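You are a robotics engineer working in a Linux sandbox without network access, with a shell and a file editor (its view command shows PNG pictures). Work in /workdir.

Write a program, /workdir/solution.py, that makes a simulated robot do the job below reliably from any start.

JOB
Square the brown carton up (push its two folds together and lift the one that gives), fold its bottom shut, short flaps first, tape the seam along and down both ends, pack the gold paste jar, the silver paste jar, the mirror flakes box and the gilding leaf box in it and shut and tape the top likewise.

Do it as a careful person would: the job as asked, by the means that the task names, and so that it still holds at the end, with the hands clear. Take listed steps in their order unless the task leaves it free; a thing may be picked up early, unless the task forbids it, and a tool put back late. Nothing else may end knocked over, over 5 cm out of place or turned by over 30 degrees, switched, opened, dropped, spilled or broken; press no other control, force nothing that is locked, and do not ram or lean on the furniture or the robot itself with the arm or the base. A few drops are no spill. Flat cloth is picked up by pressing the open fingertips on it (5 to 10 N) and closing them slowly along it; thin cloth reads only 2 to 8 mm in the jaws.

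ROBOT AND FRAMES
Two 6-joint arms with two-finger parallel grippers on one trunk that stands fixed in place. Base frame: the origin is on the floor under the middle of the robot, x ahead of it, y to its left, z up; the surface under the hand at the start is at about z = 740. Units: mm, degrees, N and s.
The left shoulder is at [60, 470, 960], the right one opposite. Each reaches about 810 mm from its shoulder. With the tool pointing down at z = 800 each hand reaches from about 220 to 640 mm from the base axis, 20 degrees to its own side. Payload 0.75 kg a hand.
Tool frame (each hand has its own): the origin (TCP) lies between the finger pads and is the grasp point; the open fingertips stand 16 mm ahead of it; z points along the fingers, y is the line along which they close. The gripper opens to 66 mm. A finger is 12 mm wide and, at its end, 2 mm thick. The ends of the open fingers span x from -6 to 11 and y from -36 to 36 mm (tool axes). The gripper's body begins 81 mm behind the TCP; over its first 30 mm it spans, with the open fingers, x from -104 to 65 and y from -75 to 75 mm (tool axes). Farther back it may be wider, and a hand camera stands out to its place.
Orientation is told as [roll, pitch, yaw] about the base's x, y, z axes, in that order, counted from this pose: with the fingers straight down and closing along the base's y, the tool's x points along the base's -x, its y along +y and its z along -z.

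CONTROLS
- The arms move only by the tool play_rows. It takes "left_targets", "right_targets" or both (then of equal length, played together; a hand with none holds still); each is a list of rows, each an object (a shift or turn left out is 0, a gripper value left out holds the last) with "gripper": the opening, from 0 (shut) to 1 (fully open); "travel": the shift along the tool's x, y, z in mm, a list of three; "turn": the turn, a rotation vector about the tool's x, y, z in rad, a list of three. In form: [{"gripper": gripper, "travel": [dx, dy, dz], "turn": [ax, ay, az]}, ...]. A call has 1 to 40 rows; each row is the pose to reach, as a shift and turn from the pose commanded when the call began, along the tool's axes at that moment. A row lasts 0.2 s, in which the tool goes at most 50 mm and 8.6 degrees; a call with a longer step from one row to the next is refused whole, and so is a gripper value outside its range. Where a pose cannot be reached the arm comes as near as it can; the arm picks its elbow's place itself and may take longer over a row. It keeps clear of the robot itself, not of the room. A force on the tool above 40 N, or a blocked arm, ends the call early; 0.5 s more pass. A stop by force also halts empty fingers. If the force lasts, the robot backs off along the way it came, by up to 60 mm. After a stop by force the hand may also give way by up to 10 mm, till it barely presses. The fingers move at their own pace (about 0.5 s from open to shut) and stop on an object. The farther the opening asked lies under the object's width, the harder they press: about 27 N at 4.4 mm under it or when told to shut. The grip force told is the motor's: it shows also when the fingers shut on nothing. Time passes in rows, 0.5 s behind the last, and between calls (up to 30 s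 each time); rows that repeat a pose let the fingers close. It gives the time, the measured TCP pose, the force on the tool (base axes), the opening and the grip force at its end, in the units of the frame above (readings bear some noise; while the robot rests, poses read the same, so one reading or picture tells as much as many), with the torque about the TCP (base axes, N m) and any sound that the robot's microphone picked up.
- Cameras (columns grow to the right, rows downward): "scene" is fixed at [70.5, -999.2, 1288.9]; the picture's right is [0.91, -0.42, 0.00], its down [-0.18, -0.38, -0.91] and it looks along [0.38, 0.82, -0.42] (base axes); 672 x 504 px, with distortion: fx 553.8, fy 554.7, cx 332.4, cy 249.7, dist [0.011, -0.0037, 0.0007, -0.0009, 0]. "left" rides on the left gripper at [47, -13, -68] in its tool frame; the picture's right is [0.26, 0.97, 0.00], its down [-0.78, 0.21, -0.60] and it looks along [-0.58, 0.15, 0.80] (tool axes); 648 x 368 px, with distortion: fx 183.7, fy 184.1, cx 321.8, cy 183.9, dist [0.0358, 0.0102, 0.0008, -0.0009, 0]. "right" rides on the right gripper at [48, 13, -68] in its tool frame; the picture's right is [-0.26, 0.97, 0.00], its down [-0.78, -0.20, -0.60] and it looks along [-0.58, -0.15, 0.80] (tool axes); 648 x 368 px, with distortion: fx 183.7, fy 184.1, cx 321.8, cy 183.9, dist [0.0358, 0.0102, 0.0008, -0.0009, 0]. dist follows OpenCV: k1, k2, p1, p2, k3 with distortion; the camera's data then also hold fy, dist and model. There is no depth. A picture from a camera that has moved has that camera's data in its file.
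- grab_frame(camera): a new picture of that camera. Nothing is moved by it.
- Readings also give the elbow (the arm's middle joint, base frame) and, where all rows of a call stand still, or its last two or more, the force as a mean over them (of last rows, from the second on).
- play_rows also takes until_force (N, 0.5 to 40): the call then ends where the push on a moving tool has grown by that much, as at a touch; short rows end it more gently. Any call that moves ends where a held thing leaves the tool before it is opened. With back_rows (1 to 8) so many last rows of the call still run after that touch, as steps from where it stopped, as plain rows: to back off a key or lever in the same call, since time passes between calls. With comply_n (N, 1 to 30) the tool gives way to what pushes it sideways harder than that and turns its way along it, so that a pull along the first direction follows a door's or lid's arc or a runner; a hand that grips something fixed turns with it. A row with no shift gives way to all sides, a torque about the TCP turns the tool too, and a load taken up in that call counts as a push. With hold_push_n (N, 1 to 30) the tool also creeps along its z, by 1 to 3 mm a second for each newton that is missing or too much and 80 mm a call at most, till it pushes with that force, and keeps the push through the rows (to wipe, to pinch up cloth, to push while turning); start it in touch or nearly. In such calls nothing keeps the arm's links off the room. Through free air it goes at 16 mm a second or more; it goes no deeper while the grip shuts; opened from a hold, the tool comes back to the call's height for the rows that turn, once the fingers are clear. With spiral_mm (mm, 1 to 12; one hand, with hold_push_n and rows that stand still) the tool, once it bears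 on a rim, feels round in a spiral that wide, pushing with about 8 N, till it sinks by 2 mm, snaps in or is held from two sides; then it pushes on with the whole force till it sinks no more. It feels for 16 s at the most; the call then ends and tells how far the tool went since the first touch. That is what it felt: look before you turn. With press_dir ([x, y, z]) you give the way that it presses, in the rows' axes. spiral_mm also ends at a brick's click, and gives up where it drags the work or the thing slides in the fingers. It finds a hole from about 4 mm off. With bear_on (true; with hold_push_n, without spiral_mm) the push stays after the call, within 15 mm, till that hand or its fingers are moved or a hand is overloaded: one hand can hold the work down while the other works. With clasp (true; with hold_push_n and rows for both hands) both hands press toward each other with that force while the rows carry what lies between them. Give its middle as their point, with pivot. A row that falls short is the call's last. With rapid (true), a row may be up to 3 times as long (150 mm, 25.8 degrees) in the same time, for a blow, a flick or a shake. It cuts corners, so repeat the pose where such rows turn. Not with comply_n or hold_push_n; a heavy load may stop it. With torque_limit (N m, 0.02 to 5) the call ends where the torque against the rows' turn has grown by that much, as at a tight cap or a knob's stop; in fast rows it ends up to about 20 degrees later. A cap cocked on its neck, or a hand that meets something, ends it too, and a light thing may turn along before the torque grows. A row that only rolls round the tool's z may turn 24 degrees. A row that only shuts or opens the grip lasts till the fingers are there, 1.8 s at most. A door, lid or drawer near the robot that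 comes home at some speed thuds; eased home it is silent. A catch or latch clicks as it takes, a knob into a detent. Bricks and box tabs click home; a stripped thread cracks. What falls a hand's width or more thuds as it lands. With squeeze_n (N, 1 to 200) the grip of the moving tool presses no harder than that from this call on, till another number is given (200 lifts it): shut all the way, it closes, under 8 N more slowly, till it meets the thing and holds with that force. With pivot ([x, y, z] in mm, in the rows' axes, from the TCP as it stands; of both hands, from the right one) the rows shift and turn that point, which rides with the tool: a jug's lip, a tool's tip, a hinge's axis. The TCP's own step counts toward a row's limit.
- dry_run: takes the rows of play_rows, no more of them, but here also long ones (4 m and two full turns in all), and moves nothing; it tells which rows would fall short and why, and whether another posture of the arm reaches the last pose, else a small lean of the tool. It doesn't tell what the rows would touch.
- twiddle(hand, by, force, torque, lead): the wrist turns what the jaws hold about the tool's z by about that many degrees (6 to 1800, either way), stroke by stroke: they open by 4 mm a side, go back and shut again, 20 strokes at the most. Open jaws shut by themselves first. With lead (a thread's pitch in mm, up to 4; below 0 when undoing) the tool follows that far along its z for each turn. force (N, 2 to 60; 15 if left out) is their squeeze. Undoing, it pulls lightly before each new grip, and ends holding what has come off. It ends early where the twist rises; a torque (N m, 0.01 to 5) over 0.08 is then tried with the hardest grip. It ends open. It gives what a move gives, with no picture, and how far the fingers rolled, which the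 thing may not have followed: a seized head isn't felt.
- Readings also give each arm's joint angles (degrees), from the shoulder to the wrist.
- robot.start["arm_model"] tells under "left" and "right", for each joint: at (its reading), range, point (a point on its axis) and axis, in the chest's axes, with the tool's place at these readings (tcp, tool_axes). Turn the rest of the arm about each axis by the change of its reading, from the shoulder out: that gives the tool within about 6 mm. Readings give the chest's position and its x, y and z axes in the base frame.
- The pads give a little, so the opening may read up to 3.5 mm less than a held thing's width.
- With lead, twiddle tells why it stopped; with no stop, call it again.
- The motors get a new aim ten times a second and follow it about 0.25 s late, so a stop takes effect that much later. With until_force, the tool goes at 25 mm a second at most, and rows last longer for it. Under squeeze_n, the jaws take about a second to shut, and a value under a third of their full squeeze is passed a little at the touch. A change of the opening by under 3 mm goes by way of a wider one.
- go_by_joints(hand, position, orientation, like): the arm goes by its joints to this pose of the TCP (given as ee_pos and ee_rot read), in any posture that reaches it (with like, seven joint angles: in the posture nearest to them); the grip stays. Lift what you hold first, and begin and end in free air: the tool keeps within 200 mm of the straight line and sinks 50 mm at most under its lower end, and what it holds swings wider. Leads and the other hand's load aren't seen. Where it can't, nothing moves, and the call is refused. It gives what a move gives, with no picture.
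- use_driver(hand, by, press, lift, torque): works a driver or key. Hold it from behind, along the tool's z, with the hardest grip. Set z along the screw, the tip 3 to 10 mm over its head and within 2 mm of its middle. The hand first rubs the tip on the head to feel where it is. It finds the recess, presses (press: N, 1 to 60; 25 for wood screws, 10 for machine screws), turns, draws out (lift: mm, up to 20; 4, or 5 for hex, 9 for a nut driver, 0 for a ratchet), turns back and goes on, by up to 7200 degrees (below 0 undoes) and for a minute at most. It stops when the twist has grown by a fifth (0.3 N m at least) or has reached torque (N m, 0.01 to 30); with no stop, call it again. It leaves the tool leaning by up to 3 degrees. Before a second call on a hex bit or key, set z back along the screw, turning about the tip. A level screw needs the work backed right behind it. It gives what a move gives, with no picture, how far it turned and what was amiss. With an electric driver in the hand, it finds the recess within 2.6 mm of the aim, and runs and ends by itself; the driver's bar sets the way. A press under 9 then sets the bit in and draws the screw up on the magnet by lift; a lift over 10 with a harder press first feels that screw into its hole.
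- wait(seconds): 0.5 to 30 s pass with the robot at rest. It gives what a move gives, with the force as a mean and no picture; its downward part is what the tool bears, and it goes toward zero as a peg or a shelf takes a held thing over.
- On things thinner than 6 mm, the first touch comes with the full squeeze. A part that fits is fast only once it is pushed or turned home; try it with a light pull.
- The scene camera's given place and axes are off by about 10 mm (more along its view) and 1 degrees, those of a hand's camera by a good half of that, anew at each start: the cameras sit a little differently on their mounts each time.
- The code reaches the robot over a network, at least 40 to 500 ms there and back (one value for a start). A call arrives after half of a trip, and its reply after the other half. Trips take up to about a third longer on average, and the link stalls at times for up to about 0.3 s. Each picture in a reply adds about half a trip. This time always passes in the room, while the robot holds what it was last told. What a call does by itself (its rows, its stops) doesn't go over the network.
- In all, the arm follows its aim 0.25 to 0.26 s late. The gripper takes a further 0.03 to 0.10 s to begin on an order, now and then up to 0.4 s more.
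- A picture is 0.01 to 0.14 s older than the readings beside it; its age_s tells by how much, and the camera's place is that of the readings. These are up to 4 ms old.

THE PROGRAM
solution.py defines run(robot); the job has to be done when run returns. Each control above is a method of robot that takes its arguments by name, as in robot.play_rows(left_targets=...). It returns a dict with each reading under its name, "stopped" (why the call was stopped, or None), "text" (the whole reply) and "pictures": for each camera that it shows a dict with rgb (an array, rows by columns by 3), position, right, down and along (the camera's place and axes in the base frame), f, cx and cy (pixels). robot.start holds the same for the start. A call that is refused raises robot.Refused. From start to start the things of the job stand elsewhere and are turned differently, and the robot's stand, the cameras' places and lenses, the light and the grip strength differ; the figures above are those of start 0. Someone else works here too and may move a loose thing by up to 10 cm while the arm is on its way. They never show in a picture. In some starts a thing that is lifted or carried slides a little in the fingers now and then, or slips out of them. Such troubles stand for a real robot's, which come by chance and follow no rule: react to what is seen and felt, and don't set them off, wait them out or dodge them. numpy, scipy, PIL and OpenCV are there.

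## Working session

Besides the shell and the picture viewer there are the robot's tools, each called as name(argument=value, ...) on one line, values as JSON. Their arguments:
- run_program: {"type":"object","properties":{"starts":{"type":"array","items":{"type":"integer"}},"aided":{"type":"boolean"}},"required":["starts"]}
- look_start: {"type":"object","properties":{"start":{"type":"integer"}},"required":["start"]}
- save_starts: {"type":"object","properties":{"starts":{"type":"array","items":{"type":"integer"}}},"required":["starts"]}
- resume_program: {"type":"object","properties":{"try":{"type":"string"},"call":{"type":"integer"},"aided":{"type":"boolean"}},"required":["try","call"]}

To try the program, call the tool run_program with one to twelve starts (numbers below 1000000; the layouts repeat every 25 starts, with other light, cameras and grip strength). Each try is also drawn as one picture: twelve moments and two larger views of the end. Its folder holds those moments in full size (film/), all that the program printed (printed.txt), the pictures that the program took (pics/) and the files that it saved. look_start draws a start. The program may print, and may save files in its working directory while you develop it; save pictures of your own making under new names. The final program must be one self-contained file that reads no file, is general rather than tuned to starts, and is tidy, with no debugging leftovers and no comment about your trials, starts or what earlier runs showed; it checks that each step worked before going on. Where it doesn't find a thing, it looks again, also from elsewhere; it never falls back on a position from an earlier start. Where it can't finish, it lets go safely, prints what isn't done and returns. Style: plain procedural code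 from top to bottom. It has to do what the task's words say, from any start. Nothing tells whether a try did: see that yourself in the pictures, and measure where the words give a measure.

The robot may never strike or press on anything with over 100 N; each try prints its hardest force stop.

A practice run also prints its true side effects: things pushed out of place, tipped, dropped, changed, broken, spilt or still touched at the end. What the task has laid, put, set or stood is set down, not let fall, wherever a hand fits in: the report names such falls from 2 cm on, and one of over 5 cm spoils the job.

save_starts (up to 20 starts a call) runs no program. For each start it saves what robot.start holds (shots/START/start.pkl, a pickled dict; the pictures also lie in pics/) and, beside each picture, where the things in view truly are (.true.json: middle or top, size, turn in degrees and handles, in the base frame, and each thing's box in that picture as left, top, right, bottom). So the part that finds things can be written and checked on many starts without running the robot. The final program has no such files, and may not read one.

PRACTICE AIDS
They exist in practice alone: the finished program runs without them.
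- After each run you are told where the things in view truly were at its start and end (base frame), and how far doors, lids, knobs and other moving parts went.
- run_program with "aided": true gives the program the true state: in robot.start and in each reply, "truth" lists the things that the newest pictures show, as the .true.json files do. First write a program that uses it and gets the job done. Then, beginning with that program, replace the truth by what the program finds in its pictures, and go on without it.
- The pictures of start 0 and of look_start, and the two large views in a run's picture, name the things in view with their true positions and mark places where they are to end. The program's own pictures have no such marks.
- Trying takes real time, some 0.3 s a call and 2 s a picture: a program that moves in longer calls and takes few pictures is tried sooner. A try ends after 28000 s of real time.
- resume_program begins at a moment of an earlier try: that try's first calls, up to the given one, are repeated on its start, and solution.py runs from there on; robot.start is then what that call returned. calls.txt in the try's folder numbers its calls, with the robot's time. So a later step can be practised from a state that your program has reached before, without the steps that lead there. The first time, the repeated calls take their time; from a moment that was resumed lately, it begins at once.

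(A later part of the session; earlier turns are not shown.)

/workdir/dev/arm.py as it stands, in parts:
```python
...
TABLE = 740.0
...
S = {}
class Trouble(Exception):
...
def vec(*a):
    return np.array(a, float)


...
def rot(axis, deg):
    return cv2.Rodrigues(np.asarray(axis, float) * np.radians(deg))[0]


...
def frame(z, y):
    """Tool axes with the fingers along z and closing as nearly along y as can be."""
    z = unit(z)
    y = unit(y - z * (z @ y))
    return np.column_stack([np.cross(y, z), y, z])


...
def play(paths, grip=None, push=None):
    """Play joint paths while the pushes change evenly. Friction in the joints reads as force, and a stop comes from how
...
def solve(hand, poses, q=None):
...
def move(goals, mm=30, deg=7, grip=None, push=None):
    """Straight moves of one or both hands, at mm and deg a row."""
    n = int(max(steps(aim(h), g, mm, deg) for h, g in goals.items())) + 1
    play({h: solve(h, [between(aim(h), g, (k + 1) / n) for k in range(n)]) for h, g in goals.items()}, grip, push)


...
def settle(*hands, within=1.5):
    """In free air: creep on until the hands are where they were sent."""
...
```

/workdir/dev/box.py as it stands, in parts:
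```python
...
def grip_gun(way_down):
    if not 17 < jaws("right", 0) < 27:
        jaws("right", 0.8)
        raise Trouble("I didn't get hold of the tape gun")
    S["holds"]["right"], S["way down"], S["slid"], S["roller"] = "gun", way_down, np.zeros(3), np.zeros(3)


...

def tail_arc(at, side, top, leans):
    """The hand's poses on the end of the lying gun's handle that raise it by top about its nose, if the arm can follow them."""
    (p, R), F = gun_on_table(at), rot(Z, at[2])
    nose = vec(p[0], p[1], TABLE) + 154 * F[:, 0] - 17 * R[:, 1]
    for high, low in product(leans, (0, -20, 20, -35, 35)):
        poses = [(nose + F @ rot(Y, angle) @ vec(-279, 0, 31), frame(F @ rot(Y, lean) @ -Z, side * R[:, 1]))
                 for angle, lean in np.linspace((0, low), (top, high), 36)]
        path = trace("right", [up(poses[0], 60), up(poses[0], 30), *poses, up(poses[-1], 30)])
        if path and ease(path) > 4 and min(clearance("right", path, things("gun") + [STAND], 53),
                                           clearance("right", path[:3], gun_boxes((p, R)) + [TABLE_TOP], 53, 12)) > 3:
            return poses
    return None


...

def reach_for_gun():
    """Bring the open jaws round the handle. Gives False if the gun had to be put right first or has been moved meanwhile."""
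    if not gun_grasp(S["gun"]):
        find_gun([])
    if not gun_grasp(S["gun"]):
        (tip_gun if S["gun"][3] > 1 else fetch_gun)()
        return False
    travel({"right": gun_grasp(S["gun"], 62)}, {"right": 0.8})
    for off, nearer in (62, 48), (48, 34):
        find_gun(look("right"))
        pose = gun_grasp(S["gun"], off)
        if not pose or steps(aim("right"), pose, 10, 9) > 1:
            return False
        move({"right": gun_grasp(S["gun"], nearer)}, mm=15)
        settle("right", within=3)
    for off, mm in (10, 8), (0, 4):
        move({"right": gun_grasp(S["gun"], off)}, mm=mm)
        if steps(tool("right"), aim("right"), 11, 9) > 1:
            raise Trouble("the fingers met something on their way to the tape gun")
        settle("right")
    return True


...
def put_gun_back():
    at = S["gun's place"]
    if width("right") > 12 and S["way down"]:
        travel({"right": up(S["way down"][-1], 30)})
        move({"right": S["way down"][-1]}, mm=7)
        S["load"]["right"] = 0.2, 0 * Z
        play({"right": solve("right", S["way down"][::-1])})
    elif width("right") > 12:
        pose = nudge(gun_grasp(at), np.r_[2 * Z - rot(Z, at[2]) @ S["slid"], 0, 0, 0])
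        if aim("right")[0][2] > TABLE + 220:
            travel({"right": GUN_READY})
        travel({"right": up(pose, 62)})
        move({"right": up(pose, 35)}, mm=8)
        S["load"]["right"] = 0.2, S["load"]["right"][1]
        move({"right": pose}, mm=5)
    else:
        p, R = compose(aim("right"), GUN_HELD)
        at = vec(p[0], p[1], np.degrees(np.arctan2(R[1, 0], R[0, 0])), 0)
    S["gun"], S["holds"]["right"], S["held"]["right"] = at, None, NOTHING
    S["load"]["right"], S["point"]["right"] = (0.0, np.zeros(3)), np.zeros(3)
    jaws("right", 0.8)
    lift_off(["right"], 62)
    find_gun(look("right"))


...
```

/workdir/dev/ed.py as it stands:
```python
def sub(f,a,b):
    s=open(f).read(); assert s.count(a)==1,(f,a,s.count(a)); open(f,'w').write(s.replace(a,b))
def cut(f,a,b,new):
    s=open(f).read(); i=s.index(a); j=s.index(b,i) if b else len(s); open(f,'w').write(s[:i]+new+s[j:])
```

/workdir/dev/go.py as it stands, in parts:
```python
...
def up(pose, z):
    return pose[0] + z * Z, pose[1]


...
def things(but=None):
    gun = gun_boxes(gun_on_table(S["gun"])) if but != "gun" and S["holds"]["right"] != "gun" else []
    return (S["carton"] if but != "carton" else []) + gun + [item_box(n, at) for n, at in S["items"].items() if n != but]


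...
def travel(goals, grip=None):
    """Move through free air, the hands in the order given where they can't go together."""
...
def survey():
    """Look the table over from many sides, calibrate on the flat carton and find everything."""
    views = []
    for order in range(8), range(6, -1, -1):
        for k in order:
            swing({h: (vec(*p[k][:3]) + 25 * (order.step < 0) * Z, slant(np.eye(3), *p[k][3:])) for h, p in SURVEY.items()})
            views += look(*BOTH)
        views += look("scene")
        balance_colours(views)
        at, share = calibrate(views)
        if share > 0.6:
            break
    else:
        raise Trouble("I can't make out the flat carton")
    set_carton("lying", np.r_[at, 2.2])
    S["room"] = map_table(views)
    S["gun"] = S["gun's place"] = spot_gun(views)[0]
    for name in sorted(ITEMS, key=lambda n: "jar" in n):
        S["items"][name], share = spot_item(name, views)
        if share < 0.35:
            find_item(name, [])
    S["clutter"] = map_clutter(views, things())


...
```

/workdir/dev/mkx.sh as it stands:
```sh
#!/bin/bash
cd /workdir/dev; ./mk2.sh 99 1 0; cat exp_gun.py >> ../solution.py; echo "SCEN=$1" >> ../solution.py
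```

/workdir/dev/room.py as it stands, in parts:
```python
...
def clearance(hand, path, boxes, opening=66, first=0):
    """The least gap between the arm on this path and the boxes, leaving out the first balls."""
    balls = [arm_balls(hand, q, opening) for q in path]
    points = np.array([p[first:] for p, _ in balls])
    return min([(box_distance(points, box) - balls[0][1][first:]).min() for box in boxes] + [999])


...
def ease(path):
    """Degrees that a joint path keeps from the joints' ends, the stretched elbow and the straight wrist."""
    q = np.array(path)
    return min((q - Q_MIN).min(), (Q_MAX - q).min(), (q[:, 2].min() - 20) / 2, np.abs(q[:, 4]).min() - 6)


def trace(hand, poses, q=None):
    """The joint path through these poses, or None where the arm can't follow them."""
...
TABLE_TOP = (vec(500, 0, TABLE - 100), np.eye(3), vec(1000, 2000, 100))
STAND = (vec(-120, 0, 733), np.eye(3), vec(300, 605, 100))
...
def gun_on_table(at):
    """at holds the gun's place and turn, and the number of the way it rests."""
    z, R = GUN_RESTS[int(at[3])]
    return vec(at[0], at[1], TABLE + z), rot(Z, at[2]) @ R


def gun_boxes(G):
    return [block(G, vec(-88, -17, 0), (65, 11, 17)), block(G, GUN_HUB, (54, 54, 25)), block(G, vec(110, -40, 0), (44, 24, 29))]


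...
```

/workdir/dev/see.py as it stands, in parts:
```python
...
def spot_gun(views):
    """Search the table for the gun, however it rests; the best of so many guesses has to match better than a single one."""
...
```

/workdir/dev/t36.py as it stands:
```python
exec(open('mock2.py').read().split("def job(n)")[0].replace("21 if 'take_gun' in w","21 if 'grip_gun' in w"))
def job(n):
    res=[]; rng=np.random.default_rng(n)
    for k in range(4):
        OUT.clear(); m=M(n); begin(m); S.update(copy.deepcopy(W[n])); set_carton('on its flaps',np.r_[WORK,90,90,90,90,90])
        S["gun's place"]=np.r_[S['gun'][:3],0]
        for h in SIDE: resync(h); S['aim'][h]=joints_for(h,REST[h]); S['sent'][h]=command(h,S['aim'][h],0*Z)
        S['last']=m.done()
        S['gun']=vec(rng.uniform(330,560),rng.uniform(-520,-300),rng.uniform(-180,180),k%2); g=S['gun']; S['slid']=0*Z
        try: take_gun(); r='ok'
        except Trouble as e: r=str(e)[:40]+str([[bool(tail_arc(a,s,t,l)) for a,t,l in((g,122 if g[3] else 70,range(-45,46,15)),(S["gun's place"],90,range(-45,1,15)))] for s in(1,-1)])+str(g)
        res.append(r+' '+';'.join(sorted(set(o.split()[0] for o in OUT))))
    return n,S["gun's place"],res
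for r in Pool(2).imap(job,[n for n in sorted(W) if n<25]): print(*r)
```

```bash
cd /workdir/dev && cat > /tmp/e.py <<'EOF'
exec(open('ed.py').read())
cut('box.py','def tail_arc','def reach_for_gun','''def tail_arc(at, side, leans):
    """The hand's poses on the end of the lying gun's handle that stand it on its nose, if the arm can follow them."""
    (p, R), F = gun_on_table(at), rot(Z, at[2])
    nose = vec(p[0], p[1], TABLE) + 154 * F[:, 0] - 17 * R[:, 1]
    for high, low in product(leans, (0, -20, 20, -35, 35)):
        poses = [(nose + F @ rot(Y, angle) @ vec(-279, 0, 31), frame(F @ rot(Y, lean) @ -Z, side * R[:, 1]))
                 for angle, lean in np.linspace((0, low), (88, high), 36)]
        path = trace("right", [up(poses[0], 60), up(poses[0], 30), *poses, up(poses[-1], 45)])
        if path and ease(path) > 4 and min(clearance("right", path, things("gun") + [STAND], 53),
                                           clearance("right", path[:3], gun_boxes((p, R)) + [TABLE_TOP], 53, 12)) > 3:
            return poses
    return None


def fetch_gun():
    """Lift the gun by the end of its handle till it hangs, and lay it down in its place. The hand's change of lean
    on the way tips it toward its side plate."""
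    leans = range(-30, 46, 15) if S["gun"][3] else range(30, -46, -15)
    for side in 1, -1:
        rise, lay = tail_arc(S["gun"], side, leans), tail_arc(S["gun's place"], side, range(-45, 1, 15))
        if rise and lay:
            break
    else:
        raise Trouble("I can't reach the tape gun")
    travel({"right": up(rise[0], 60)}, {"right": 0.8})
    settle("right", within=3)
    move({"right": rise[0]}, mm=8)
    grip_gun(lay)
    S["load"]["right"] = 0.2, 0 * Z
    play({"right": solve("right", rise)})
    S["load"]["right"] = 0.45, 0 * Z
    move({"right": up(rise[-1], 45)}, mm=7)
    put_gun_back()


''')
sub('box.py','up(S["way down"][-1], 30)','up(S["way down"][-1], 45)')
sub('go.py','''    S["gun"] = S["gun's place"] = spot_gun(views)[0]''','''    S["gun"] = S["gun's place"] = spot_gun(views)[0] * (1, 1, 1, 0)''')
EOF
python3 /tmp/e.py; sed -i 's/tail_arc(a,s,t,l)/tail_arc(a,s,l)/' t36.py; python3 t36.py 2>&1 | cut -c1-320
```

```text
0 [ 442. -460.   -5.    0.] ['ok ', 'ok ', 'ok ', 'ok ']
1 [ 428. -476.   23.    0.] ['ok ', "I can't reach the tape gun[[True, True], [True, True]][ 548. -451.  -28.    1.] ", 'ok ', 'ok ']
2 [ 439. -527.    3.    0.] ['ok ', 'ok ', 'ok ', 'ok ']
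3 [ 499. -568.   21.    0.] ['ok ', 'ok ', 'ok ', 'ok stand7']
4 [ 440. -544.   28.    0.] ['ok ', 'ok ', 'ok ', 'ok ']
5 [ 447. -537.    5.    0.] ['ok ', 'ok ', 'ok ', 'ok elbow43']
6 [ 387. -601.   12.    0.] ['ok ', 'ok ', 'ok ', 'ok ']
7 [ 430. -454.   20.    0.] ['ok ', 'ok ', 'ok ', 'ok ']
8 [ 442. -631.   10.    0.] ['ok ', "I can't reach the tape gun[[True, True], [True, True]][ 511. -329.  -39.    1.] ", 'ok ', 'ok ']
9 [ 454. -477.   12.    0.] ['ok ', 'ok ', 'ok ', 'ok ']
10 [ 454. -463.   22.    0.] ['ok ', 'ok ', 'ok ', "I can't reach the tape gun[[True, True], [True, True]][ 550. -338.  -58.    1.] "]
11 [ 421. -405.   15.    0.] ['ok stand-3;stand0', 'ok ', 'ok ', "I can't reach the tape gun[[False, True], [True, False]][ 473. -439.    4.    1.] "]
12 [ 490. -520.   16.    0.] ['ok ', 'ok ', 'ok ', "I can't reach the tape gun[[True, True], [True, True]][ 527. -519.   15.    1.] "]
13 [ 452. -480.   10.    0.] ['ok ', 'ok ', 'ok ', 'ok ']
14 [ 434. -607.    8.    0.] ['ok ', "I can't reach the tape gun[[False, True], [True, True]][ 528. -379.   17.    1.] ", 'ok ', 'ok ']
15 [ 426. -419.    3.    0.] ['ok ', 'ok stand6', 'ok ', 'ok stand6']
16 [ 453. -487.    4.    0.] ['ok ', 'ok ', 'ok ', 'ok ']
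17 [ 506. -590.    7.    0.] ['ok ', 'ok ', 'ok ', 'ok stand5']
18 [ 508. -611.   17.    0.] ['ok ', 'ok ', 'ok ', 'ok ']
19 [ 429. -410.   18.    0.] ['ok ', 'ok ', 'ok ', "I can't reach the tape gun[[True, True], [True, True]][ 541. -316.  -23.    1.] "]
20 [ 438. -532.   22.    0.] ['ok ', 'ok ', 'ok ', 'ok ']
21 [ 421. -386.    6.    0.] ['ok ', 'ok stand3;stand6', 'ok ', 'ok stand3;stand6']
22 [ 518. -524.    1.    0.] ['ok ', 'ok ', 'ok ', 'ok ']
23 [ 442. -651.   24.    0.] ['ok ', 'ok ', 'ok ', 'ok ']
24 [ 531. -522.   22.    0.] ['ok ', 'ok ', 'ok ', "I can't reach the tape gun[[True, True], [True, True]][ 519. -363.  -32.    1.] "]
```

```bash
cd /workdir/dev && cat > /tmp/e.py <<'EOF'
exec(open('ed.py').read())
sub('box.py','leans = range(-30, 46, 15) if S["gun"][3] else range(30, -46, -15)','leans = sorted(range(-45, 46, 15), reverse=not S["gun"][3])')
EOF
python3 /tmp/e.py; ./mkx.sh '[("ready",None),("half",(vec(430,-430,930),rot(Y,40)@rot(X,50))),("turned",(vec(450,-450,800),rot(Z,-60)))]'
```

```text
2279 /workdir/solution.py
```

resume_program(try="074_start412", call=173, aided=true)

```text
start 412: the program ran to its end; ended at 1237 s after 419 calls; force stops 0; side effects: none; picture: runs/076_start412/film.png
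truly, at the start (base frame, mm): brown carton middle [446.0, -203.0, 742.0], turned -70.0 degrees; gold paste jar middle [365.0, 151.0, 758.0], turned 120.0 degrees; brown carton inside top [408.0, -217.0, 813.0], turned -70.0 degrees; silver paste jar middle [492.0, 133.0, 758.0], turned 171.0 degrees; mirror flakes box middle [492.0, 27.0, 757.0], turned -150.0 degrees; gilding leaf box middle [605.0, 34.0, 754.0], turned 72.0 degrees; brown carton left bottom flap middle [363.0, -201.0, 748.0], turned to 0.0 degrees (shut 90.0, open 0.0); brown carton front bottom flap middle [369.0, -231.0, 742.0], turned to 0.0 degrees (shut 90.0, open 0.0); brown carton left wall middle [435.0, -175.0, 748.0], turned to 2.0 degrees (shut 90.0, open 0.0); brown carton back bottom flap middle [417.0, -363.0, 751.0], turned to 0.0 degrees (shut 90.0, open 0.0); brown carton back wall middle [493.0, -335.0, 751.0], turned to 178.0 degrees (shut 90.0, open 0.0); brown carton right bottom flap middle [430.0, -390.0, 744.0], turned to -0.0 degrees (shut 90.0, open 0.0); brown carton left top flap middle [508.0, -149.0, 748.0], turned to 0.0 degrees (shut 90.0, open 0.0); brown carton front top flap middle [522.0, -176.0, 742.0], turned to 0.0 degrees (shut 90.0, open 0.0); brown carton back top flap middle [570.0, -307.0, 751.0], turned to 0.0 degrees (shut 90.0, open 0.0); red tape gun middle [483.0, -522.0, 769.0], turned 15.0 degrees
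truly, at the end (base frame, mm): brown carton middle [402.0, 52.0, 856.0], turned 174.0 degrees; gold paste jar middle [365.0, 151.0, 758.0], turned 120.0 degrees; silver paste jar middle [492.0, 133.0, 758.0], turned 171.0 degrees; mirror flakes box middle [553.0, 198.0, 757.0], turned 152.0 degrees; gilding leaf box middle [605.0, 34.0, 754.0], turned 72.0 degrees; red tape gun middle [481.0, -524.0, 769.0], turned 15.0 degrees; brown carton front bottom flap middle [399.0, 24.0, 924.0], turned to 52.1 degrees (shut 90.0, open 0.0); brown carton right bottom flap middle [325.0, -13.0, 898.0], turned to 89.7 degrees (shut 90.0, open 0.0); brown carton back bottom flap middle [383.0, -62.0, 924.0], turned to 52.2 degrees (shut 90.0, open 0.0); brown carton right wall middle [290.0, -8.0, 856.0], turned to 87.2 degrees (shut 90.0, open 0.0); mirror ring middle [463.0, -825.0, 744.0], turned -90.0 degrees; brown carton left bottom flap middle [457.0, -24.0, 897.0], turned to 91.3 degrees (shut 90.0, open 0.0); brown carton back wall middle [380.0, -90.0, 856.0], turned to 92.8 degrees (shut 90.0, open 0.0); brown carton front top flap middle [402.0, 52.0, 775.0], turned to 0.8 degrees (shut 90.0, open 0.0); brown carton right top flap middle [290.0, -7.0, 779.0], turned to 0.0 degrees (shut 90.0, open 0.0); brown carton left wall middle [492.0, -30.0, 856.0], turned to 87.2 degrees (shut 90.0, open 0.0)
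truly, parts that move: brown carton left bottom flap turns from 90 (shut) to 0 (open) degrees: 0 at the start, 0 to 91.3 on the way, 91.3 at the end; brown carton front bottom flap turns from 90 (shut) to 0 (open) degrees: 0 at the start, 0 to 52.2 on the way, 52.1 at the end; brown carton left wall turns from 90 (shut) to 0 (open) degrees: 2 at the start, 2 to 89.9 on the way, 87.2 at the end; brown carton back bottom flap turns from 90 (shut) to 0 (open) degrees: 0 at the start, 0 to 52.2 on the way, 52.2 at the end; brown carton back wall turns from 90 (shut) to 0 (open) degrees: 178 at the start, 90.1 to 178 on the way, 92.8 at the end; brown carton right bottom flap turns from 90 (shut) to 0 (open) degrees: -0 at the start, -0 to 89.8 on the way, 89.7 at the end; brown carton left top flap turns from 90 (shut) to 0 (open) degrees: 0 at the start, 0 to 0 on the way, 0 at the end; brown carton front top flap turns from 90 (shut) to 0 (open) degrees: 0 at the start, 0 to 0.8 on the way, 0.8 at the end
halt
```

```bash
cd /workdir/dev; grep -v ' gun \[.*sh0\.[0-3]' ../runs/076*/out.txt | grep -v 'slid' | cut -c1-170 | head -70
```

```text
resumed /workdir/runs/074_start412/out.txt
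== #173 329s exp C[0 0 0 0 0 0] B:,,, T:,,, 
== DROP ready
  #175 gun [488 -522 15 0] moved[-1 -2 -1 0] sh0.60 err[-1.7 -1.7 -0.4]
  #177 gun [488 -522 15 0] moved[0 0 0 0] sh0.55 err[-1.7 -1.8 -0.4]
#186 heard  thud
  #197 gun [549 -410 -6 3] moved[-1 5 -6 0] sh0.69 err[  -0.1   -0.9 -179.8]
  #197 gun [553 -399 -13 3] moved[-2 -34 17 0] sh0.58 err[   4.    10.4 -187.4]
  #201 fit >find_carton:1079 w1 [391 -42 -12 90 88 84 52 53] sh0.88 err[ 0.1  0.4 -0.  -0.2] B:91,90,52,52 T:,0,1,0
  #205 gun [548 -410 -6 3] moved[-1 0 0 0] sh0.70 err[  -1.2   -1.  -179.9]
  #213 gun [558 -331 144 0] moved[23 -16 0 0] sh0.76 err[-0.7 -0.6  0.2]
  #213 gun [558 -330 144 0] moved[-17 20 -6 0] sh0.75 err[-0.9 -0.3  0.1]
  #217 gun [559 -331 144 0] moved[0 0 0 0] sh0.79 err[-0.5 -0.5  0.2]
  #228 gun [500 -518 14 0] moved[11 4 0 0] sh0.62 err[2.5 2.2 0.2]
  #230 gun [495 -521 14 0] moved[-4 -4 0 0] sh0.67 err[-1.7 -1.3 -0.1]
  #232 gun [496 -522 14 0] moved[0 0 0 0] sh0.60 err[-1.5 -1.6 -0.4]
  #245 gun [486 -524 15 0] moved[-2 -2 0 0] sh0.61 err[-1.7 -1.  -0. ]
== RESULT ready None [486 -524 15 0] [488 -522 15 0]
== DROP half
  #247 gun [486 -525 15 0] moved[0 0 0 0] sh0.62 err[-1.9 -1.4 -0.2]
  #249 gun [486 -525 15 0] moved[0 0 0 0] sh0.56 err[-1.7 -1.7 -0.3]
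#276 JOINTS get_>put_>find:1017 right [70 35 51 -12 81 32] [65 43 34 -8 89 30]
  #283 gun [376 -468 -3 0] moved[-24 22 15 0] sh0.55 err[ -9623.5 -10467.3 -10002.5]
  #283 gun [379 -477 41 1] moved[-1 -37 -7 0] sh0.43 err[ -9620.1 -10475.9  -9957.8]
  #287 fit >find_carton:1079 w1 [398 -16 -6 93 88 82 49 50] sh0.88 err[0.2 0.6 0.  0. ] B:91,90,52,52 T:0,0,1,0
  #291 gun [375 -468 -1 0] moved[0 0 2 0] sh0.85 err[-0.9  1.   0.7]
TROUBLE Trouble("a hand didn't get where it was sent") [('cycle', 2284), ('take_gun', 1853), ('<genexpr>', 1853), ('reach_for_gun', 1834), ('fetch_gun', 1826), ('put_gun_
  #312 gun [480 -525 14 0] moved[-8 -3 0 0] sh0.65 err[-1.1  1.3  0.3]
  #316 fit >find_carton:1079 w1 [398 -16 -6 93 88 80 51 51] sh0.89 err[-0.   0.6  0.  -0.1] B:91,90,52,52 T:,0,1,0
  #318 gun [479 -527 15 0] moved[-1 -2 0 0] sh0.55 err[-2.4 -0.9  0.5]
  #320 gun [479 -528 14 0] moved[0 -1 0 0] sh0.64 err[-1.9 -1.6  0.1]
  #334 gun [488 -524 15 0] moved[0 -2 1 0] sh0.57 err[-2.  -1.5  0.2]
== RESULT half None [488 -524 15 0] [488 -522 15 0]
== DROP turned
  #336 gun [488 -524 15 0] moved[0 0 0 0] sh0.59 err[-1.9 -2.  -0.1]
  #338 gun [488 -524 15 0] moved[0 0 0 0] sh0.56 err[-1.8 -1.9  0.1]
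#348 STOPPED  stopped in row 32 (right hand): the held thing left the tool; the commanded pose is now the measured one
TROUBLE Trouble('stopped in row 32 (right hand): the held thing left the tool; the commanded pose is now the measured one') [('experiment', 2300), ('drop', 2290), ('trave
  #355 gun [407 -433 -62 0] moved[-20 2 4 0] sh0.89 err[-1.3  0.5  0.7]
  #359 fit >find_carton:1079 w1 [398 -16 -6 93 88 79 51 51] sh0.89 err[-0.3  0.9  0.  -0.1] B:91,90,52,52 T:,0,1,0
== #359 738s exp C[398 -17 -6 93 116 0] B:91,90,52,52 T:,0,1,0 
== DROP ready
  #361 gun [407 -433 -62 0] moved[0 0 0 0] sh0.78 err[-1.4  0.2  0.9]
  #363 gun [406 -433 -62 0] moved[-1 0 0 0] sh0.75 err[-1.9 -0.3  0.8]
#372 heard  thud
  #383 gun [572 -591 -144 0] moved[12 -6 0 0] sh0.46 err[ -6.    5.7 -18.5]
  #383 gun [572 -592 -143 0] moved[2 43 -5 0] sh0.44 err[ -6.1   5.  -17.8]
  #383 gun [575 -595 -126 1] moved[10 -5 0 0] sh0.73 err[-3.5  2.3 -0.8]
  #383 gun [575 -596 -125 1] moved[5 44 1 0] sh0.70 err[-3.   1.1 -0.4]
  #387 fit >find_carton:1079 w1 [398 -16 -6 93 88 80 52 51] sh0.88 err[-0.   0.7  0.1 -0.1] B:91,90,52,52 T:,0,1,0
  #391 gun [576 -597 -126 1] moved[1 -2 0 0] sh0.67 err[-2.2  0.6 -0.8]
  #404 gun [490 -521 15 0] moved[2 1 1 0] sh0.66 err[1.  1.5 0.4]
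  #406 gun [488 -524 15 0] moved[-2 -3 0 0] sh0.63 err[-1.5 -1.5  0.3]
  #408 gun [488 -525 15 0] moved[0 -1 -1 0] sh0.61 err[-1.1 -2.4 -0.3]
  #421 gun [486 -521 15 0] moved[-3 1 1 0] sh0.54 err[-2.2 -1.9  0.1]
== RESULT ready None [486 -521 15 0] [488 -522 15 0]
== DROP half
  #423 gun [486 -521 15 0] moved[0 0 0 0] sh0.58 err[-2.  -2.   0.1]
  #425 gun [486 -522 15 0] moved[0 -1 0 0] sh0.63 err[-2.1 -2.6 -0.3]
#452 JOINTS get_>put_>find:1017 right [70 35 51 -12 80 32] [65 43 34 -8 89 30]
  #455 gun [306 -454 -51 2] moved[-9 1 -3 0] sh0.49 err[ -9693.3 -10452.6 -10049.8]
  #459 gun [364 -447 55 1] moved[4 -27 -5 0] sh0.45 err[ -9634.9 -10446.1  -9944. ]
  #463 gun [359 -440 13 0] moved[-36 0 1 0] sh0.88 err[-1.5  0.8  0.3]
  #467 fit >find_carton:1079 w1 [398 -16 -6 93 88 80 51 51] sh0.88 err[ 0.1  0.7 -0.   0. ] B:91,90,52,52 T:0,0,1,0
  #471 gun [359 -440 13 0] moved[0 0 0 0] sh0.89 err[-1.2  0.9  0.4]
TROUBLE Trouble("a hand didn't get where it was sent") [('cycle', 2284), ('take_gun', 1853), ('<genexpr>', 1853), ('reach_for_gun', 1834), ('fetch_gun', 1826), ('put_gun_
  #492 gun [481 -523 14 0] moved[-7 -1 0 0] sh0.67 err[-1.1  0.9  0.2]
  #496 fit >find_carton:1079 w1 [398 -16 -6 93 88 80 52 51] sh0.87 err[ 0.   0.7  0.1 -0.2] B:91,90,52,52 T:,0,1,0
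  #498 gun [480 -526 14 0] moved[-1 -2 0 0] sh0.55 err[-2.1 -1.5  0.3]
  #500 gun [480 -526 14 0] moved[0 -1 0 0] sh0.55 err[-1.8 -2.1  0. ]
```

View /workdir/runs/076_start412/film.png

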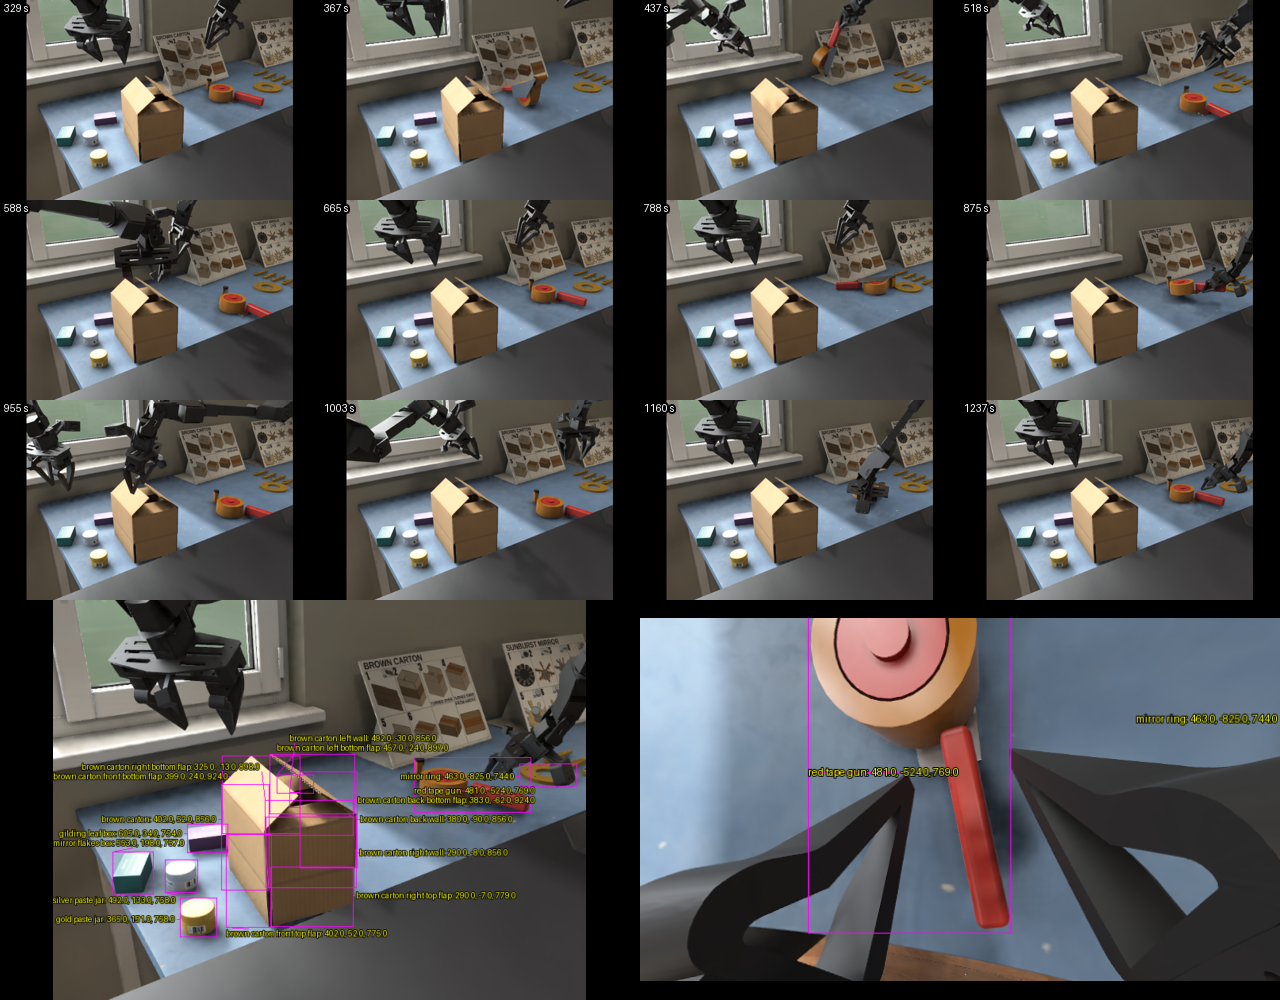

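```bash
cd /workdir/dev; grep -E '^#(25[3-9]|2[67][0-9]|29[0-9]|30[0-9]|31[0-2]) ' ../runs/076*/trace.txt | cut -c1-210; grep -v ' gun \[.*sh0\.[0-3]' ../runs/076*/out.txt | grep -v 'slid' | cut -c1-150 | tail -n +71 | grep -E 'RESULT|TROUBLE|STOP|DROP'
```

```text
#253 487s >take_gun:1857 R[425 -559 755]e[1 -1 0]F[-4 2 6]w21.5g33 q137 C[398 -17 -6 93 116 0] B:91,90,52,52 T:,,1,0  
#254 490s >take_gun:1861 R[423 -559 804]e[-1 0 -2]F[4 -2 -11]w21.5g33 q139 C[398 -17 -6 93 116 0] B:91,90,52,52 T:,,1,0 gun[2 0 0][0 3 1] roller[293 -490 -126]  
#257 499s  R[335 -307 1081]e[1 1 -1]F[2 1 -8]w21.5 q126 C[398 -17 -6 93 116 0] B:91,90,52,52 T:,0,1,0 gun[0 3 -3][-2 3 0] roller[0 -307 -35]  
#258 508s  R[362 -384 1002]e[1 44 44]F[-1 0 -3]w21.5 q130 C[398 -17 -6 93 116 0] B:91,90,52,52 T:,0,1,0 gun[2 -2 0][-1 3 1] roller[88 -172 69]  
#259 514s  R[361 -428 956]e[-1 1 -1]F[0 2 0]w21.5 q132 C[398 -17 -6 93 116 0] B:91,90,52,52 T:,0,1,0 gun[2 3 0][-1 3 0] roller[167 -411 -94]  
#260 516s  R[361 -427 957]e[-1 2 0]F[0 0 1]w52.5 q132 C[398 -17 -6 93 116 0] B:91,90,52,52 T:,0,1,0 gun[64 -172 -86][-45 -37 10] roller[175 -499 -136]  
#261 518s >get_clear:2107 L[522 69 1108]e[0 -2 -1]F[-13 7 -6]w65.5 q32 C[398 -17 -6 93 116 0] B:91,90,52,52 T:,0,1,0 gun[64 -172 -86][-45 -37 10] roller[175 -499 -136]  
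#262 523s get_>put_gun_back:1878 R[442 -553 828]e[19 4 9]F[0 0 2]w52.5 q136 C[398 -17 -6 93 116 0] B:91,90,52,52 T:,,1,0 gun[-102 101 -79][3 -4 -22] roller[174 -499 -136]  
#263 524s get_>put_gun_back:1879 R[442 -553 801]e[19 4 9]F[-1 0 3]w52.5 q136 C[398 -17 -6 93 116 0] B:91,90,52,52 T:,,1, gun[-105 100 -52][3 -5 -21] roller[174 -499 -136]  
#264 527s get_>put_gun_back:1881 R[448 -557 769]e[24 0 11]F[-2 1 4]w52.2 q134 C[398 -17 -6 93 116 0] B:91,90,52,52 T:,,1, gun[-112 105 -20][3 -4 -19] roller[175 -492 -136]  
#265 528s get_>put_gun_back:1887 R[448 -557 767]e[25 0 10]F[-2 0 6]w52.2 q134 C[398 -17 -6 93 116 0] B:91,90,52,52 T:,,1,  
#266 530s get_>put_gun_back:1888 R[441 -553 826]e[18 4 7]F[2 -2 -4]w52.5 q136 C[398 -17 -6 93 116 0] B:91,90,52,52 T:,,1,0  
#268 537s get_>put_>find:1017 L[311 369 1030]e[1 -1 0]F[6 -2 2]w65.5 q113 R[389 -470 1019]e[0 5 5]F[2 -1 -4]w65.5 q117 C[398 -17 -6 93 116 0] B:91,90,52,52 T:,0,1,  
#272 550s get_>put_>find:1017 L[310 370 1029]e[0 0 -1]F[4 -1 0]w65.5 q113 R[397 -563 1021]e[8 5 6]F[-5 3 -3]w65.5 q111 C[398 -17 -6 93 116 0] B:91,90,52,52 T:,0,1,  
#276 570s get_>put_>find:1017 L[394 224 1014]e[0 -2 -1]F[-6 3 -1]w65.5 q97 R[296 47 1005]e[-41 -2 -10]F[-3 -11 -4]w65.5 q51 C[398 -17 -6 93 116 0] B:91,90,52,52 T:0,0,1,0  
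#292 613s >take_gun:1853 R[262 -494 830]e[12 -11 -1]F[0 0 3]w52.5g0 q152 C[398 -17 -6 93 116 0] B:91,90,52,52 T:,0,1,0  
#293 614s >take_gun:1853 R[258 -489 828]e[8 -7 -3]F[5 -2 -3]w52.5g0 q152 C[398 -17 -6 93 116 0] B:91,90,52,52 T:,0,1,0  
#294 615s >take_gun:1853 R[259 -485 830]e[9 -3 -1]F[0 0 -6]w52.5g0 q152 C[398 -17 -6 93 116 0] B:91,90,52,52 T:,0,1,0  
#295 616s >take_gun:1853 R[260 -484 832]e[10 -2 1]F[0 0 -7]w52.5g0 q152 C[398 -17 -6 93 116 0] B:91,90,52,52 T:,0,1,0  
#296 618s >take_gun:1853 R[263 -487 770]e[13 -4 -1]F[2 1 4]w52.5g0 q154 C[398 -17 -6 93 116 0] B:91,90,52,52 T:,0,1,0  
#297 620s >take_gun:1853 R[263 -487 769]e[13 -5 -2]F[2 0 6]w21.8g33 q154 C[398 -17 -6 93 116 0] B:91,90,52,52 T:,0,1,0  
#298 629s >take_gun:1853 R[518 -456 1037]e[-32 33 17]F[-10 -1 -8]w21.8g33 q70 C[398 -17 -6 93 116 0] B:91,90,52,52 T:,,1, gun[15 -1 -81][153 1 -93] roller[276 -439 -116]  
#299 630s >take_gun:1853 R[543 -454 1037]e[-7 35 17]F[-10 -1 -8]w21.8g32 q60 C[398 -17 -6 93 116 0] B:91,90,52,52 T:,,1, gun[14 -1 -81][-153 -1 94] roller[299 -436 -115]  
#300 633s >take_gun:1853 R[538 -453 1085]e[-12 36 20]F[-12 -1 -10]w21.8g33 q50 C[398 -17 -6 93 116 0] B:91,90,52,52 T:,,1, gun[16 -2 -81][88 42 -82] roller[362 -369 -17]  
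#301 634s take>put_gun_back:1870 R[538 -453 1085]e[-12 36 20]F[-4 -1 -8]w21.8 q50 C[398 -17 -6 93 116 0] B:91,90,52,52 T:,,1, gun[14 -1 -82][153 1 -94] roller[298 -433 -68]  
#302 636s take>put_gun_back:1870 R[652 -446 1090]e[-10 48 25]F[12 0 -1]w21.8 q70 C[398 -17 -6 93 116 0] B:91,90,52,52 T:,,1, gun[52 -1 -55][-177 0 35] roller[433 -367 -55]  
#303 637s take>put_gun_back:1870 C[398 -17 -6 93 116 0] B:91,90,52,52 T:,,1, gun[49 -27 -73][-11 -5 -9] roller[305 -297 -64]  
#304 638s take>put_gun_back:1870 C[398 -17 -6 93 116 0] B:91,90,52,52 T:,,1, gun[49 -27 -74][-12 -6 -8] roller[305 -300 -64]  
#305 641s >get_clear:2107 R[627 -456 1151]e[1 0 -3]F[1 1 -8]w21.8 q64 C[398 -17 -6 93 116 0] B:91,90,52,52 T:,,1, gun[49 -27 -73][-12 -5 -8] roller[279 -312 -3]  
#306 643s >get_clear:2107 L[311 370 1099]e[1 0 -1]F[-6 2 -5]w65.5 q100 C[398 -17 -6 93 117 1] B:,90,52, T:,,, gun[49 -27 -73][-12 -5 -8] roller[279 -312 -1]  
#307 645s get_>put_gun_back:1870 R[662 -494 1062]e[0 0 -3]F[1 1 -1]w21.8 q69 C[398 -17 -6 93 117 1] B:,90,52, T:,,, gun[48 -25 -71][-11 -3 -10] roller[323 -346 -93]  
#308 648s get_>put_gun_back:1871 R[662 -495 1017]e[0 -1 -3]F[1 0 -1]w21.8 q76 C[398 -17 -6 93 117 1] B:,90,52, T:,,, gun[48 -25 -71][-10 -2 -11] roller[324 -344 -137]  
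#309 656s get_>put_gun_back:1873 R[374 -571 772]e[2 -1 1]F[-5 1 2]w21.8 q126 C[398 -17 -6 93 117 1] B:,90,52, T:,,, gun[-52 0 -62][-72 -1 165] roller[288 -494 -135]  
#310 658s get_>put_gun_back:1887 R[373 -570 771]e[1 -1 0]F[-5 2 3]w52.8 q126 C[398 -17 -6 93 117 1] B:,90,52, T:,,,  
#311 659s get_>put_gun_back:1888 R[372 -571 834]e[1 -1 1]F[-1 0 -5]w52.8 q124 C[398 -17 -6 93 117 1] B:,90,52, T:,,,  
== RESULT half None [486 -523 14 0] [488 -522 15 0]
== DROP turned
TROUBLE Trouble('the right hand has no clear way to [ 426. -556.  819.]') [('cycle', 2284), ('put_gun_back', 1878), ('travel', 947), ('route', 938)]
#560 STOPPED get_>put_gun_back:1878 stopped in row 39 (right hand): the arm was blocked; the commanded pose is now the measured one
== RESULT turned None [486 -524 15 0] [488 -522 15 0]
```

```bash
cd /workdir/runs/076_start412; ls | grep -v jpg | head -20; wc calls.txt; sed -n '255,266p' calls.txt | cut -c1-400; grep -E '^#(43[0-9]|44[0-2]|55[0-9]|56[0-9]) ' trace.txt | cut -c1-200
```

```text
calls.txt
film
film.png
fits.pkl
out.txt
pics
printed.txt
solution.py
states.pkl
trace.txt
  592  2368 13221 calls.txt
255 490.2 s grab_frame
256 490.7 s grab_frame
257 499.3 s play_rows
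258 508.2 s play_rows
259 514.3 s play_rows
260 515.7 s play_rows
261 518.0 s play_rows
262 522.6 s play_rows
263 524.3 s play_rows
264 526.8 s play_rows
265 528.0 s play_rows
266 529.5 s play_rows
#430 874s >take_gun:1861 R[423 -555 803]e[-1 1 -2]F[4 -3 -10]w21.5g33 q139 C[398 -17 -6 93 116 0] B:91,90,52, T:,,1, gun[0 1 0][-1 2 0] roller[292 -486 -121]  
#433 883s  R[335 -307 1081]e[1 1 0]F[2 1 -8]w21.5 q126 C[398 -17 -6 93 116 0] B:91,90,52,52 T:,0,1,0 gun[-1 3 -2][-1 1 0] roller[1 -311 -34]  
#434 892s  R[362 -384 1002]e[1 45 45]F[0 0 -1]w21.5 q130 C[398 -17 -6 93 116 0] B:91,90,52,52 T:,0,1,0 gun[0 -2 0][0 2 0] roller[92 -174 72]  
#435 898s  R[360 -428 957]e[-1 1 -1]F[1 0 -1]w21.5 q132 C[398 -17 -6 93 116 0] B:91,90,52,52 T:,,1,0 gun[1 2 0][-1 2 0] roller[167 -414 -92]  
#436 900s  R[361 -427 957]e[-1 2 0]F[-1 2 1]w52.5 q132 C[398 -17 -6 93 116 0] B:91,90,52,52 T:,,1,0 gun[56 -164 -105][-50 -31 25] roller[158 -425 -136]  
#437 902s >get_clear:2107 L[312 370 1099]e[2 0 -1]F[-5 2 -5]w65.5 q100 C[398 -17 -6 93 116 0] B:91,90,52,52 T:,,,0 gun[56 -164 -105][-50 -31 25] roller[159 -425 -136]  
#438 907s get_>put_gun_back:1878 R[442 -552 829]e[18 5 9]F[1 0 2]w52.5 q136 C[398 -17 -6 93 117 1] B:,90,52, T:,,, gun[-108 121 -80][2 -5 -5] roller[159 -425 -136]  
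#439 908s get_>put_gun_back:1879 R[443 -553 800]e[18 3 8]F[-1 0 3]w52.5 q136 C[398 -17 -6 93 117 1] B:,90,52, T:,,, gun[-111 122 -51][2 -5 -5] roller[159 -425 -136]  
#440 911s get_>put_gun_back:1881 R[446 -555 765]e[22 2 8]F[-4 2 4]w52.5 q134 C[398 -17 -6 93 117 1] B:,90,52, T:,,, gun[-116 123 -17][2 -5 -5] roller[159 -425 -136]  
#441 912s get_>put_gun_back:1887 R[447 -554 765]e[23 2 8]F[-1 2 4]w52.5 q134 C[398 -17 -6 93 117 1] B:,90,52, T:,,,  
#442 914s get_>put_gun_back:1888 R[442 -553 826]e[18 4 7]F[3 -1 -4]w52.5 q136 C[398 -17 -6 93 117 1] B:,90,52, T:,,,  
#551 1152s >take_gun:1853 R[386 -405 789]e[-1 -1 0]F[1 1 2]w52.8g0 q131 C[398 -17 -6 93 116 0] B:91,90,52,52 T:,0,1,0  
#552 1154s >take_gun:1853 R[387 -405 765]e[0 0 0]F[-4 -2 3]w52.8g0 q131 C[398 -17 -6 93 116 0] B:91,90,52,52 T:,0,1,0  
#553 1155s >take_gun:1853 R[387 -405 755]e[1 0 0]F[-4 -2 4]w52.8g0 q131 C[398 -17 -6 93 116 0] B:91,90,52,52 T:,0,1,0  
#554 1156s >take_gun:1857 R[388 -404 755]e[1 1 0]F[-5 -3 4]w21.5g33 q130 C[398 -17 -6 93 116 0] B:91,90,52,52 T:,0,1,0  
#555 1159s >take_gun:1861 R[386 -405 804]e[0 0 -2]F[4 3 -10]w21.5g32 q132 C[398 -17 -6 93 116 0] B:91,90,52,52 T:,0,1,0 gun[-1 3 -1][1 2 0] roller[146 -565 -124]  
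#558 1163s >get_clear:2107 R[373 -385 871]e[0 0 -1]F[0 -2 -10]w21.5 q130 C[398 -17 -6 93 116 0] B:91,90,52,52 T:,0,1,0 gun[-1 3 0][-1 2 0] roller[132 -546 -55]  
#559 1165s >get_clear:2107 L[298 150 1151]e[1 -1 -2]F[1 -1 -4]w65.5 q91 C[398 -17 -6 93 116 0] B:91,90,52,52 T:,0,1,0 gun[0 3 0][1 2 0] roller[133 -546 -56]  
#560 1174s get_>put_gun_back:1878 R[258 -472 1047]e[-168 84 228]F[1 -5 -2]w25.8 q130 C[398 -17 -6 93 116 0] B:91,90,52,52 T:,0,1, gun[-1 7 -2][-16 0 10] roller[-178 -556 -32]  
#561 1175s get_>put_gun_back:1878 C[398 -17 -6 93 116 0] B:91,90,52,52 T:,0,1, gun[-1 7 -2][-15 0 10] roller[-178 -556 -32]  
#562 1176s get_>put_gun_back:1878 C[398 -17 -6 93 116 0] B:91,90,52,52 T:,0,1, gun[-1 6 -2][-13 0 7] roller[-177 -555 -33]  
#563 1178s >get_clear:2107 R[247 -467 1114]e[0 0 -1]F[-2 -2 -9]w21.8 q117 C[398 -17 -6 93 116 0] B:91,90,52,52 T:,0,1, gun[-1 3 -3][-10 1 6] roller[-192 -531 28]  
#564 1180s >get_clear:2107 L[287 165 1219]e[1 -2 -2]F[-4 5 -7]w65.5 q76 C[398 -17 -6 93 116 0] B:91,90,52,52 T:,,, gun[-1 4 -2][-11 1 6] roller[-193 -531 30]  
#565 1184s get_>put_gun_back:1877 R[335 -309 1080]e[1 -1 -1]F[-1 1 0]w21.8 q126 C[398 -17 -6 93 116 0] B:91,90,52,52 T:,0,,0 gun[4 5 -1][-9 2 1] roller[6 -322 -39]  
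#566 1192s get_>put_gun_back:1878 R[424 -555 817]e[-2 1 -2]F[0 1 -1]w21.5 q138 C[398 -17 -6 93 116 0] B:91,90,52,52 T:,,, gun[5 3 0][3 4 2] roller[294 -478 -119]  
#567 1194s get_>put_gun_back:1879 R[424 -557 790]e[-2 -1 -2]F[1 0 0]w21.5 q138 C[398 -17 -6 93 116 0] B:91,90,52,52 T:,,, gun[6 2 1][-7 3 2] roller[297 -480 -136]  
#568 1196s get_>put_gun_back:1881 R[426 -557 758]e[0 -1 1]F[-5 1 4]w21.5 q137 C[398 -17 -6 93 116 0] B:91,90,52,52 T:,,, gun[2 2 4][0 -5 1] roller[299 -485 -141]  
#569 1197s get_>put_gun_back:1887 R[428 -557 758]e[2 -1 0]F[0 0 4]w52.5 q137 C[398 -17 -6 93 116 0] B:91,90,52,52 T:,,,  
```

```bash
cd /workdir/dev; python3 - <<'EOF'
import re,glob,numpy as np
E=[]
for f in sorted(glob.glob('../runs/06[1-9]*/trace.txt')+glob.glob('../runs/07[0-4]*/trace.txt')):
    L=open(f).read().split('\n')
    for a,b in zip(L,L[1:]):
        if a.startswith('#') and ('find_carton:' in a or '>find:' in a) and b.startswith('>>'):
            for m in re.finditer(r'([LR])\[[^\]]*\]e\[([^\]]*)\]',a):
                e=np.linalg.norm(list(map(float,m[2].split()))); E.append(e)
                if e>7: print(f[8:20],a[:150])
print(len(E),np.percentile(E,[50,90,99,99.9,100]))
EOF
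```

```text
061_start184 #360 661s pack>find_carton:994 L[285 122 1034]e[1 -1 1]F[4 -6 2]w65.9 q109 R[269 -186 1028]e[-4 1 -6]F[0 0 3]w65.9 q120 C[365 -36 -17 90 47 0] B:90,,9
062_start200 #127 257s shut>crea>find_carton:1036 L[300 119 1088]e[0 -4 -1]F[-4 6 -4]w65.9 q98 R[298 -179 1089]e[8 3 0]F[6 5 2]w65.9 q107 C[394 -41 -21 93 116 0] B
062_start200 #161 314s shut>find_carton:1036 L[305 115 1081]e[4 -6 -5]F[5 -7 1]w65.9 q98 R[294 -183 1085]e[3 0 -1]F[5 5 3]w65.9 q108 C[390 -41 -16 89 116 0] B:,,52
062_start200 #272 531s spla>find_carton:1036 L[294 123 1027]e[2 -1 -7]F[5 -6 1]w65.9 q109 R[282 -183 1033]e[0 0 -1]F[5 5 2]w65.5 q118 C[372 -36 -19 91 47 0] B:90,,
062_start200 #316 598s pack>find_carton:1036 L[293 119 1027]e[2 -2 -7]F[6 -7 1]w65.9 q109 R[275 -187 1032]e[-5 0 -2]F[0 1 4]w65.5 q119 C[372 -36 -19 91 47 0] B:90,
062_start200 #486 883s shut>find_carton:1036 L[298 113 1023]e[4 -2 -6]F[4 -7 1]w65.9 q107 R[282 -190 1028]e[0 1 0]F[6 5 1]w65.9 q120 C[369 -38 -12 91 47 0] B:90,90
064_start215 #292 484s find>find:990 L[277 261 1016]e[0 0 1]F[6 -4 2]w65.9 q118 R[223 64 1017]e[7 -1 3]F[-2 -13 -5]w65.6 q52 C[371 -31 -19 89 47 0] B:90,,90,90 T:-
069_start317 #389 682s pack>find_carton:1049 L[297 117 1038]e[4 -7 5]F[4 -6 2]w66.1 q107 R[281 -183 1035]e[-2 0 1]F[1 1 4]w65.8 q119 C[374 -33 -18 90 47 0] B:90,,9
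2125 [2.23606798 3.74165739 5.74456265 8.43700935 9.48683298]
```

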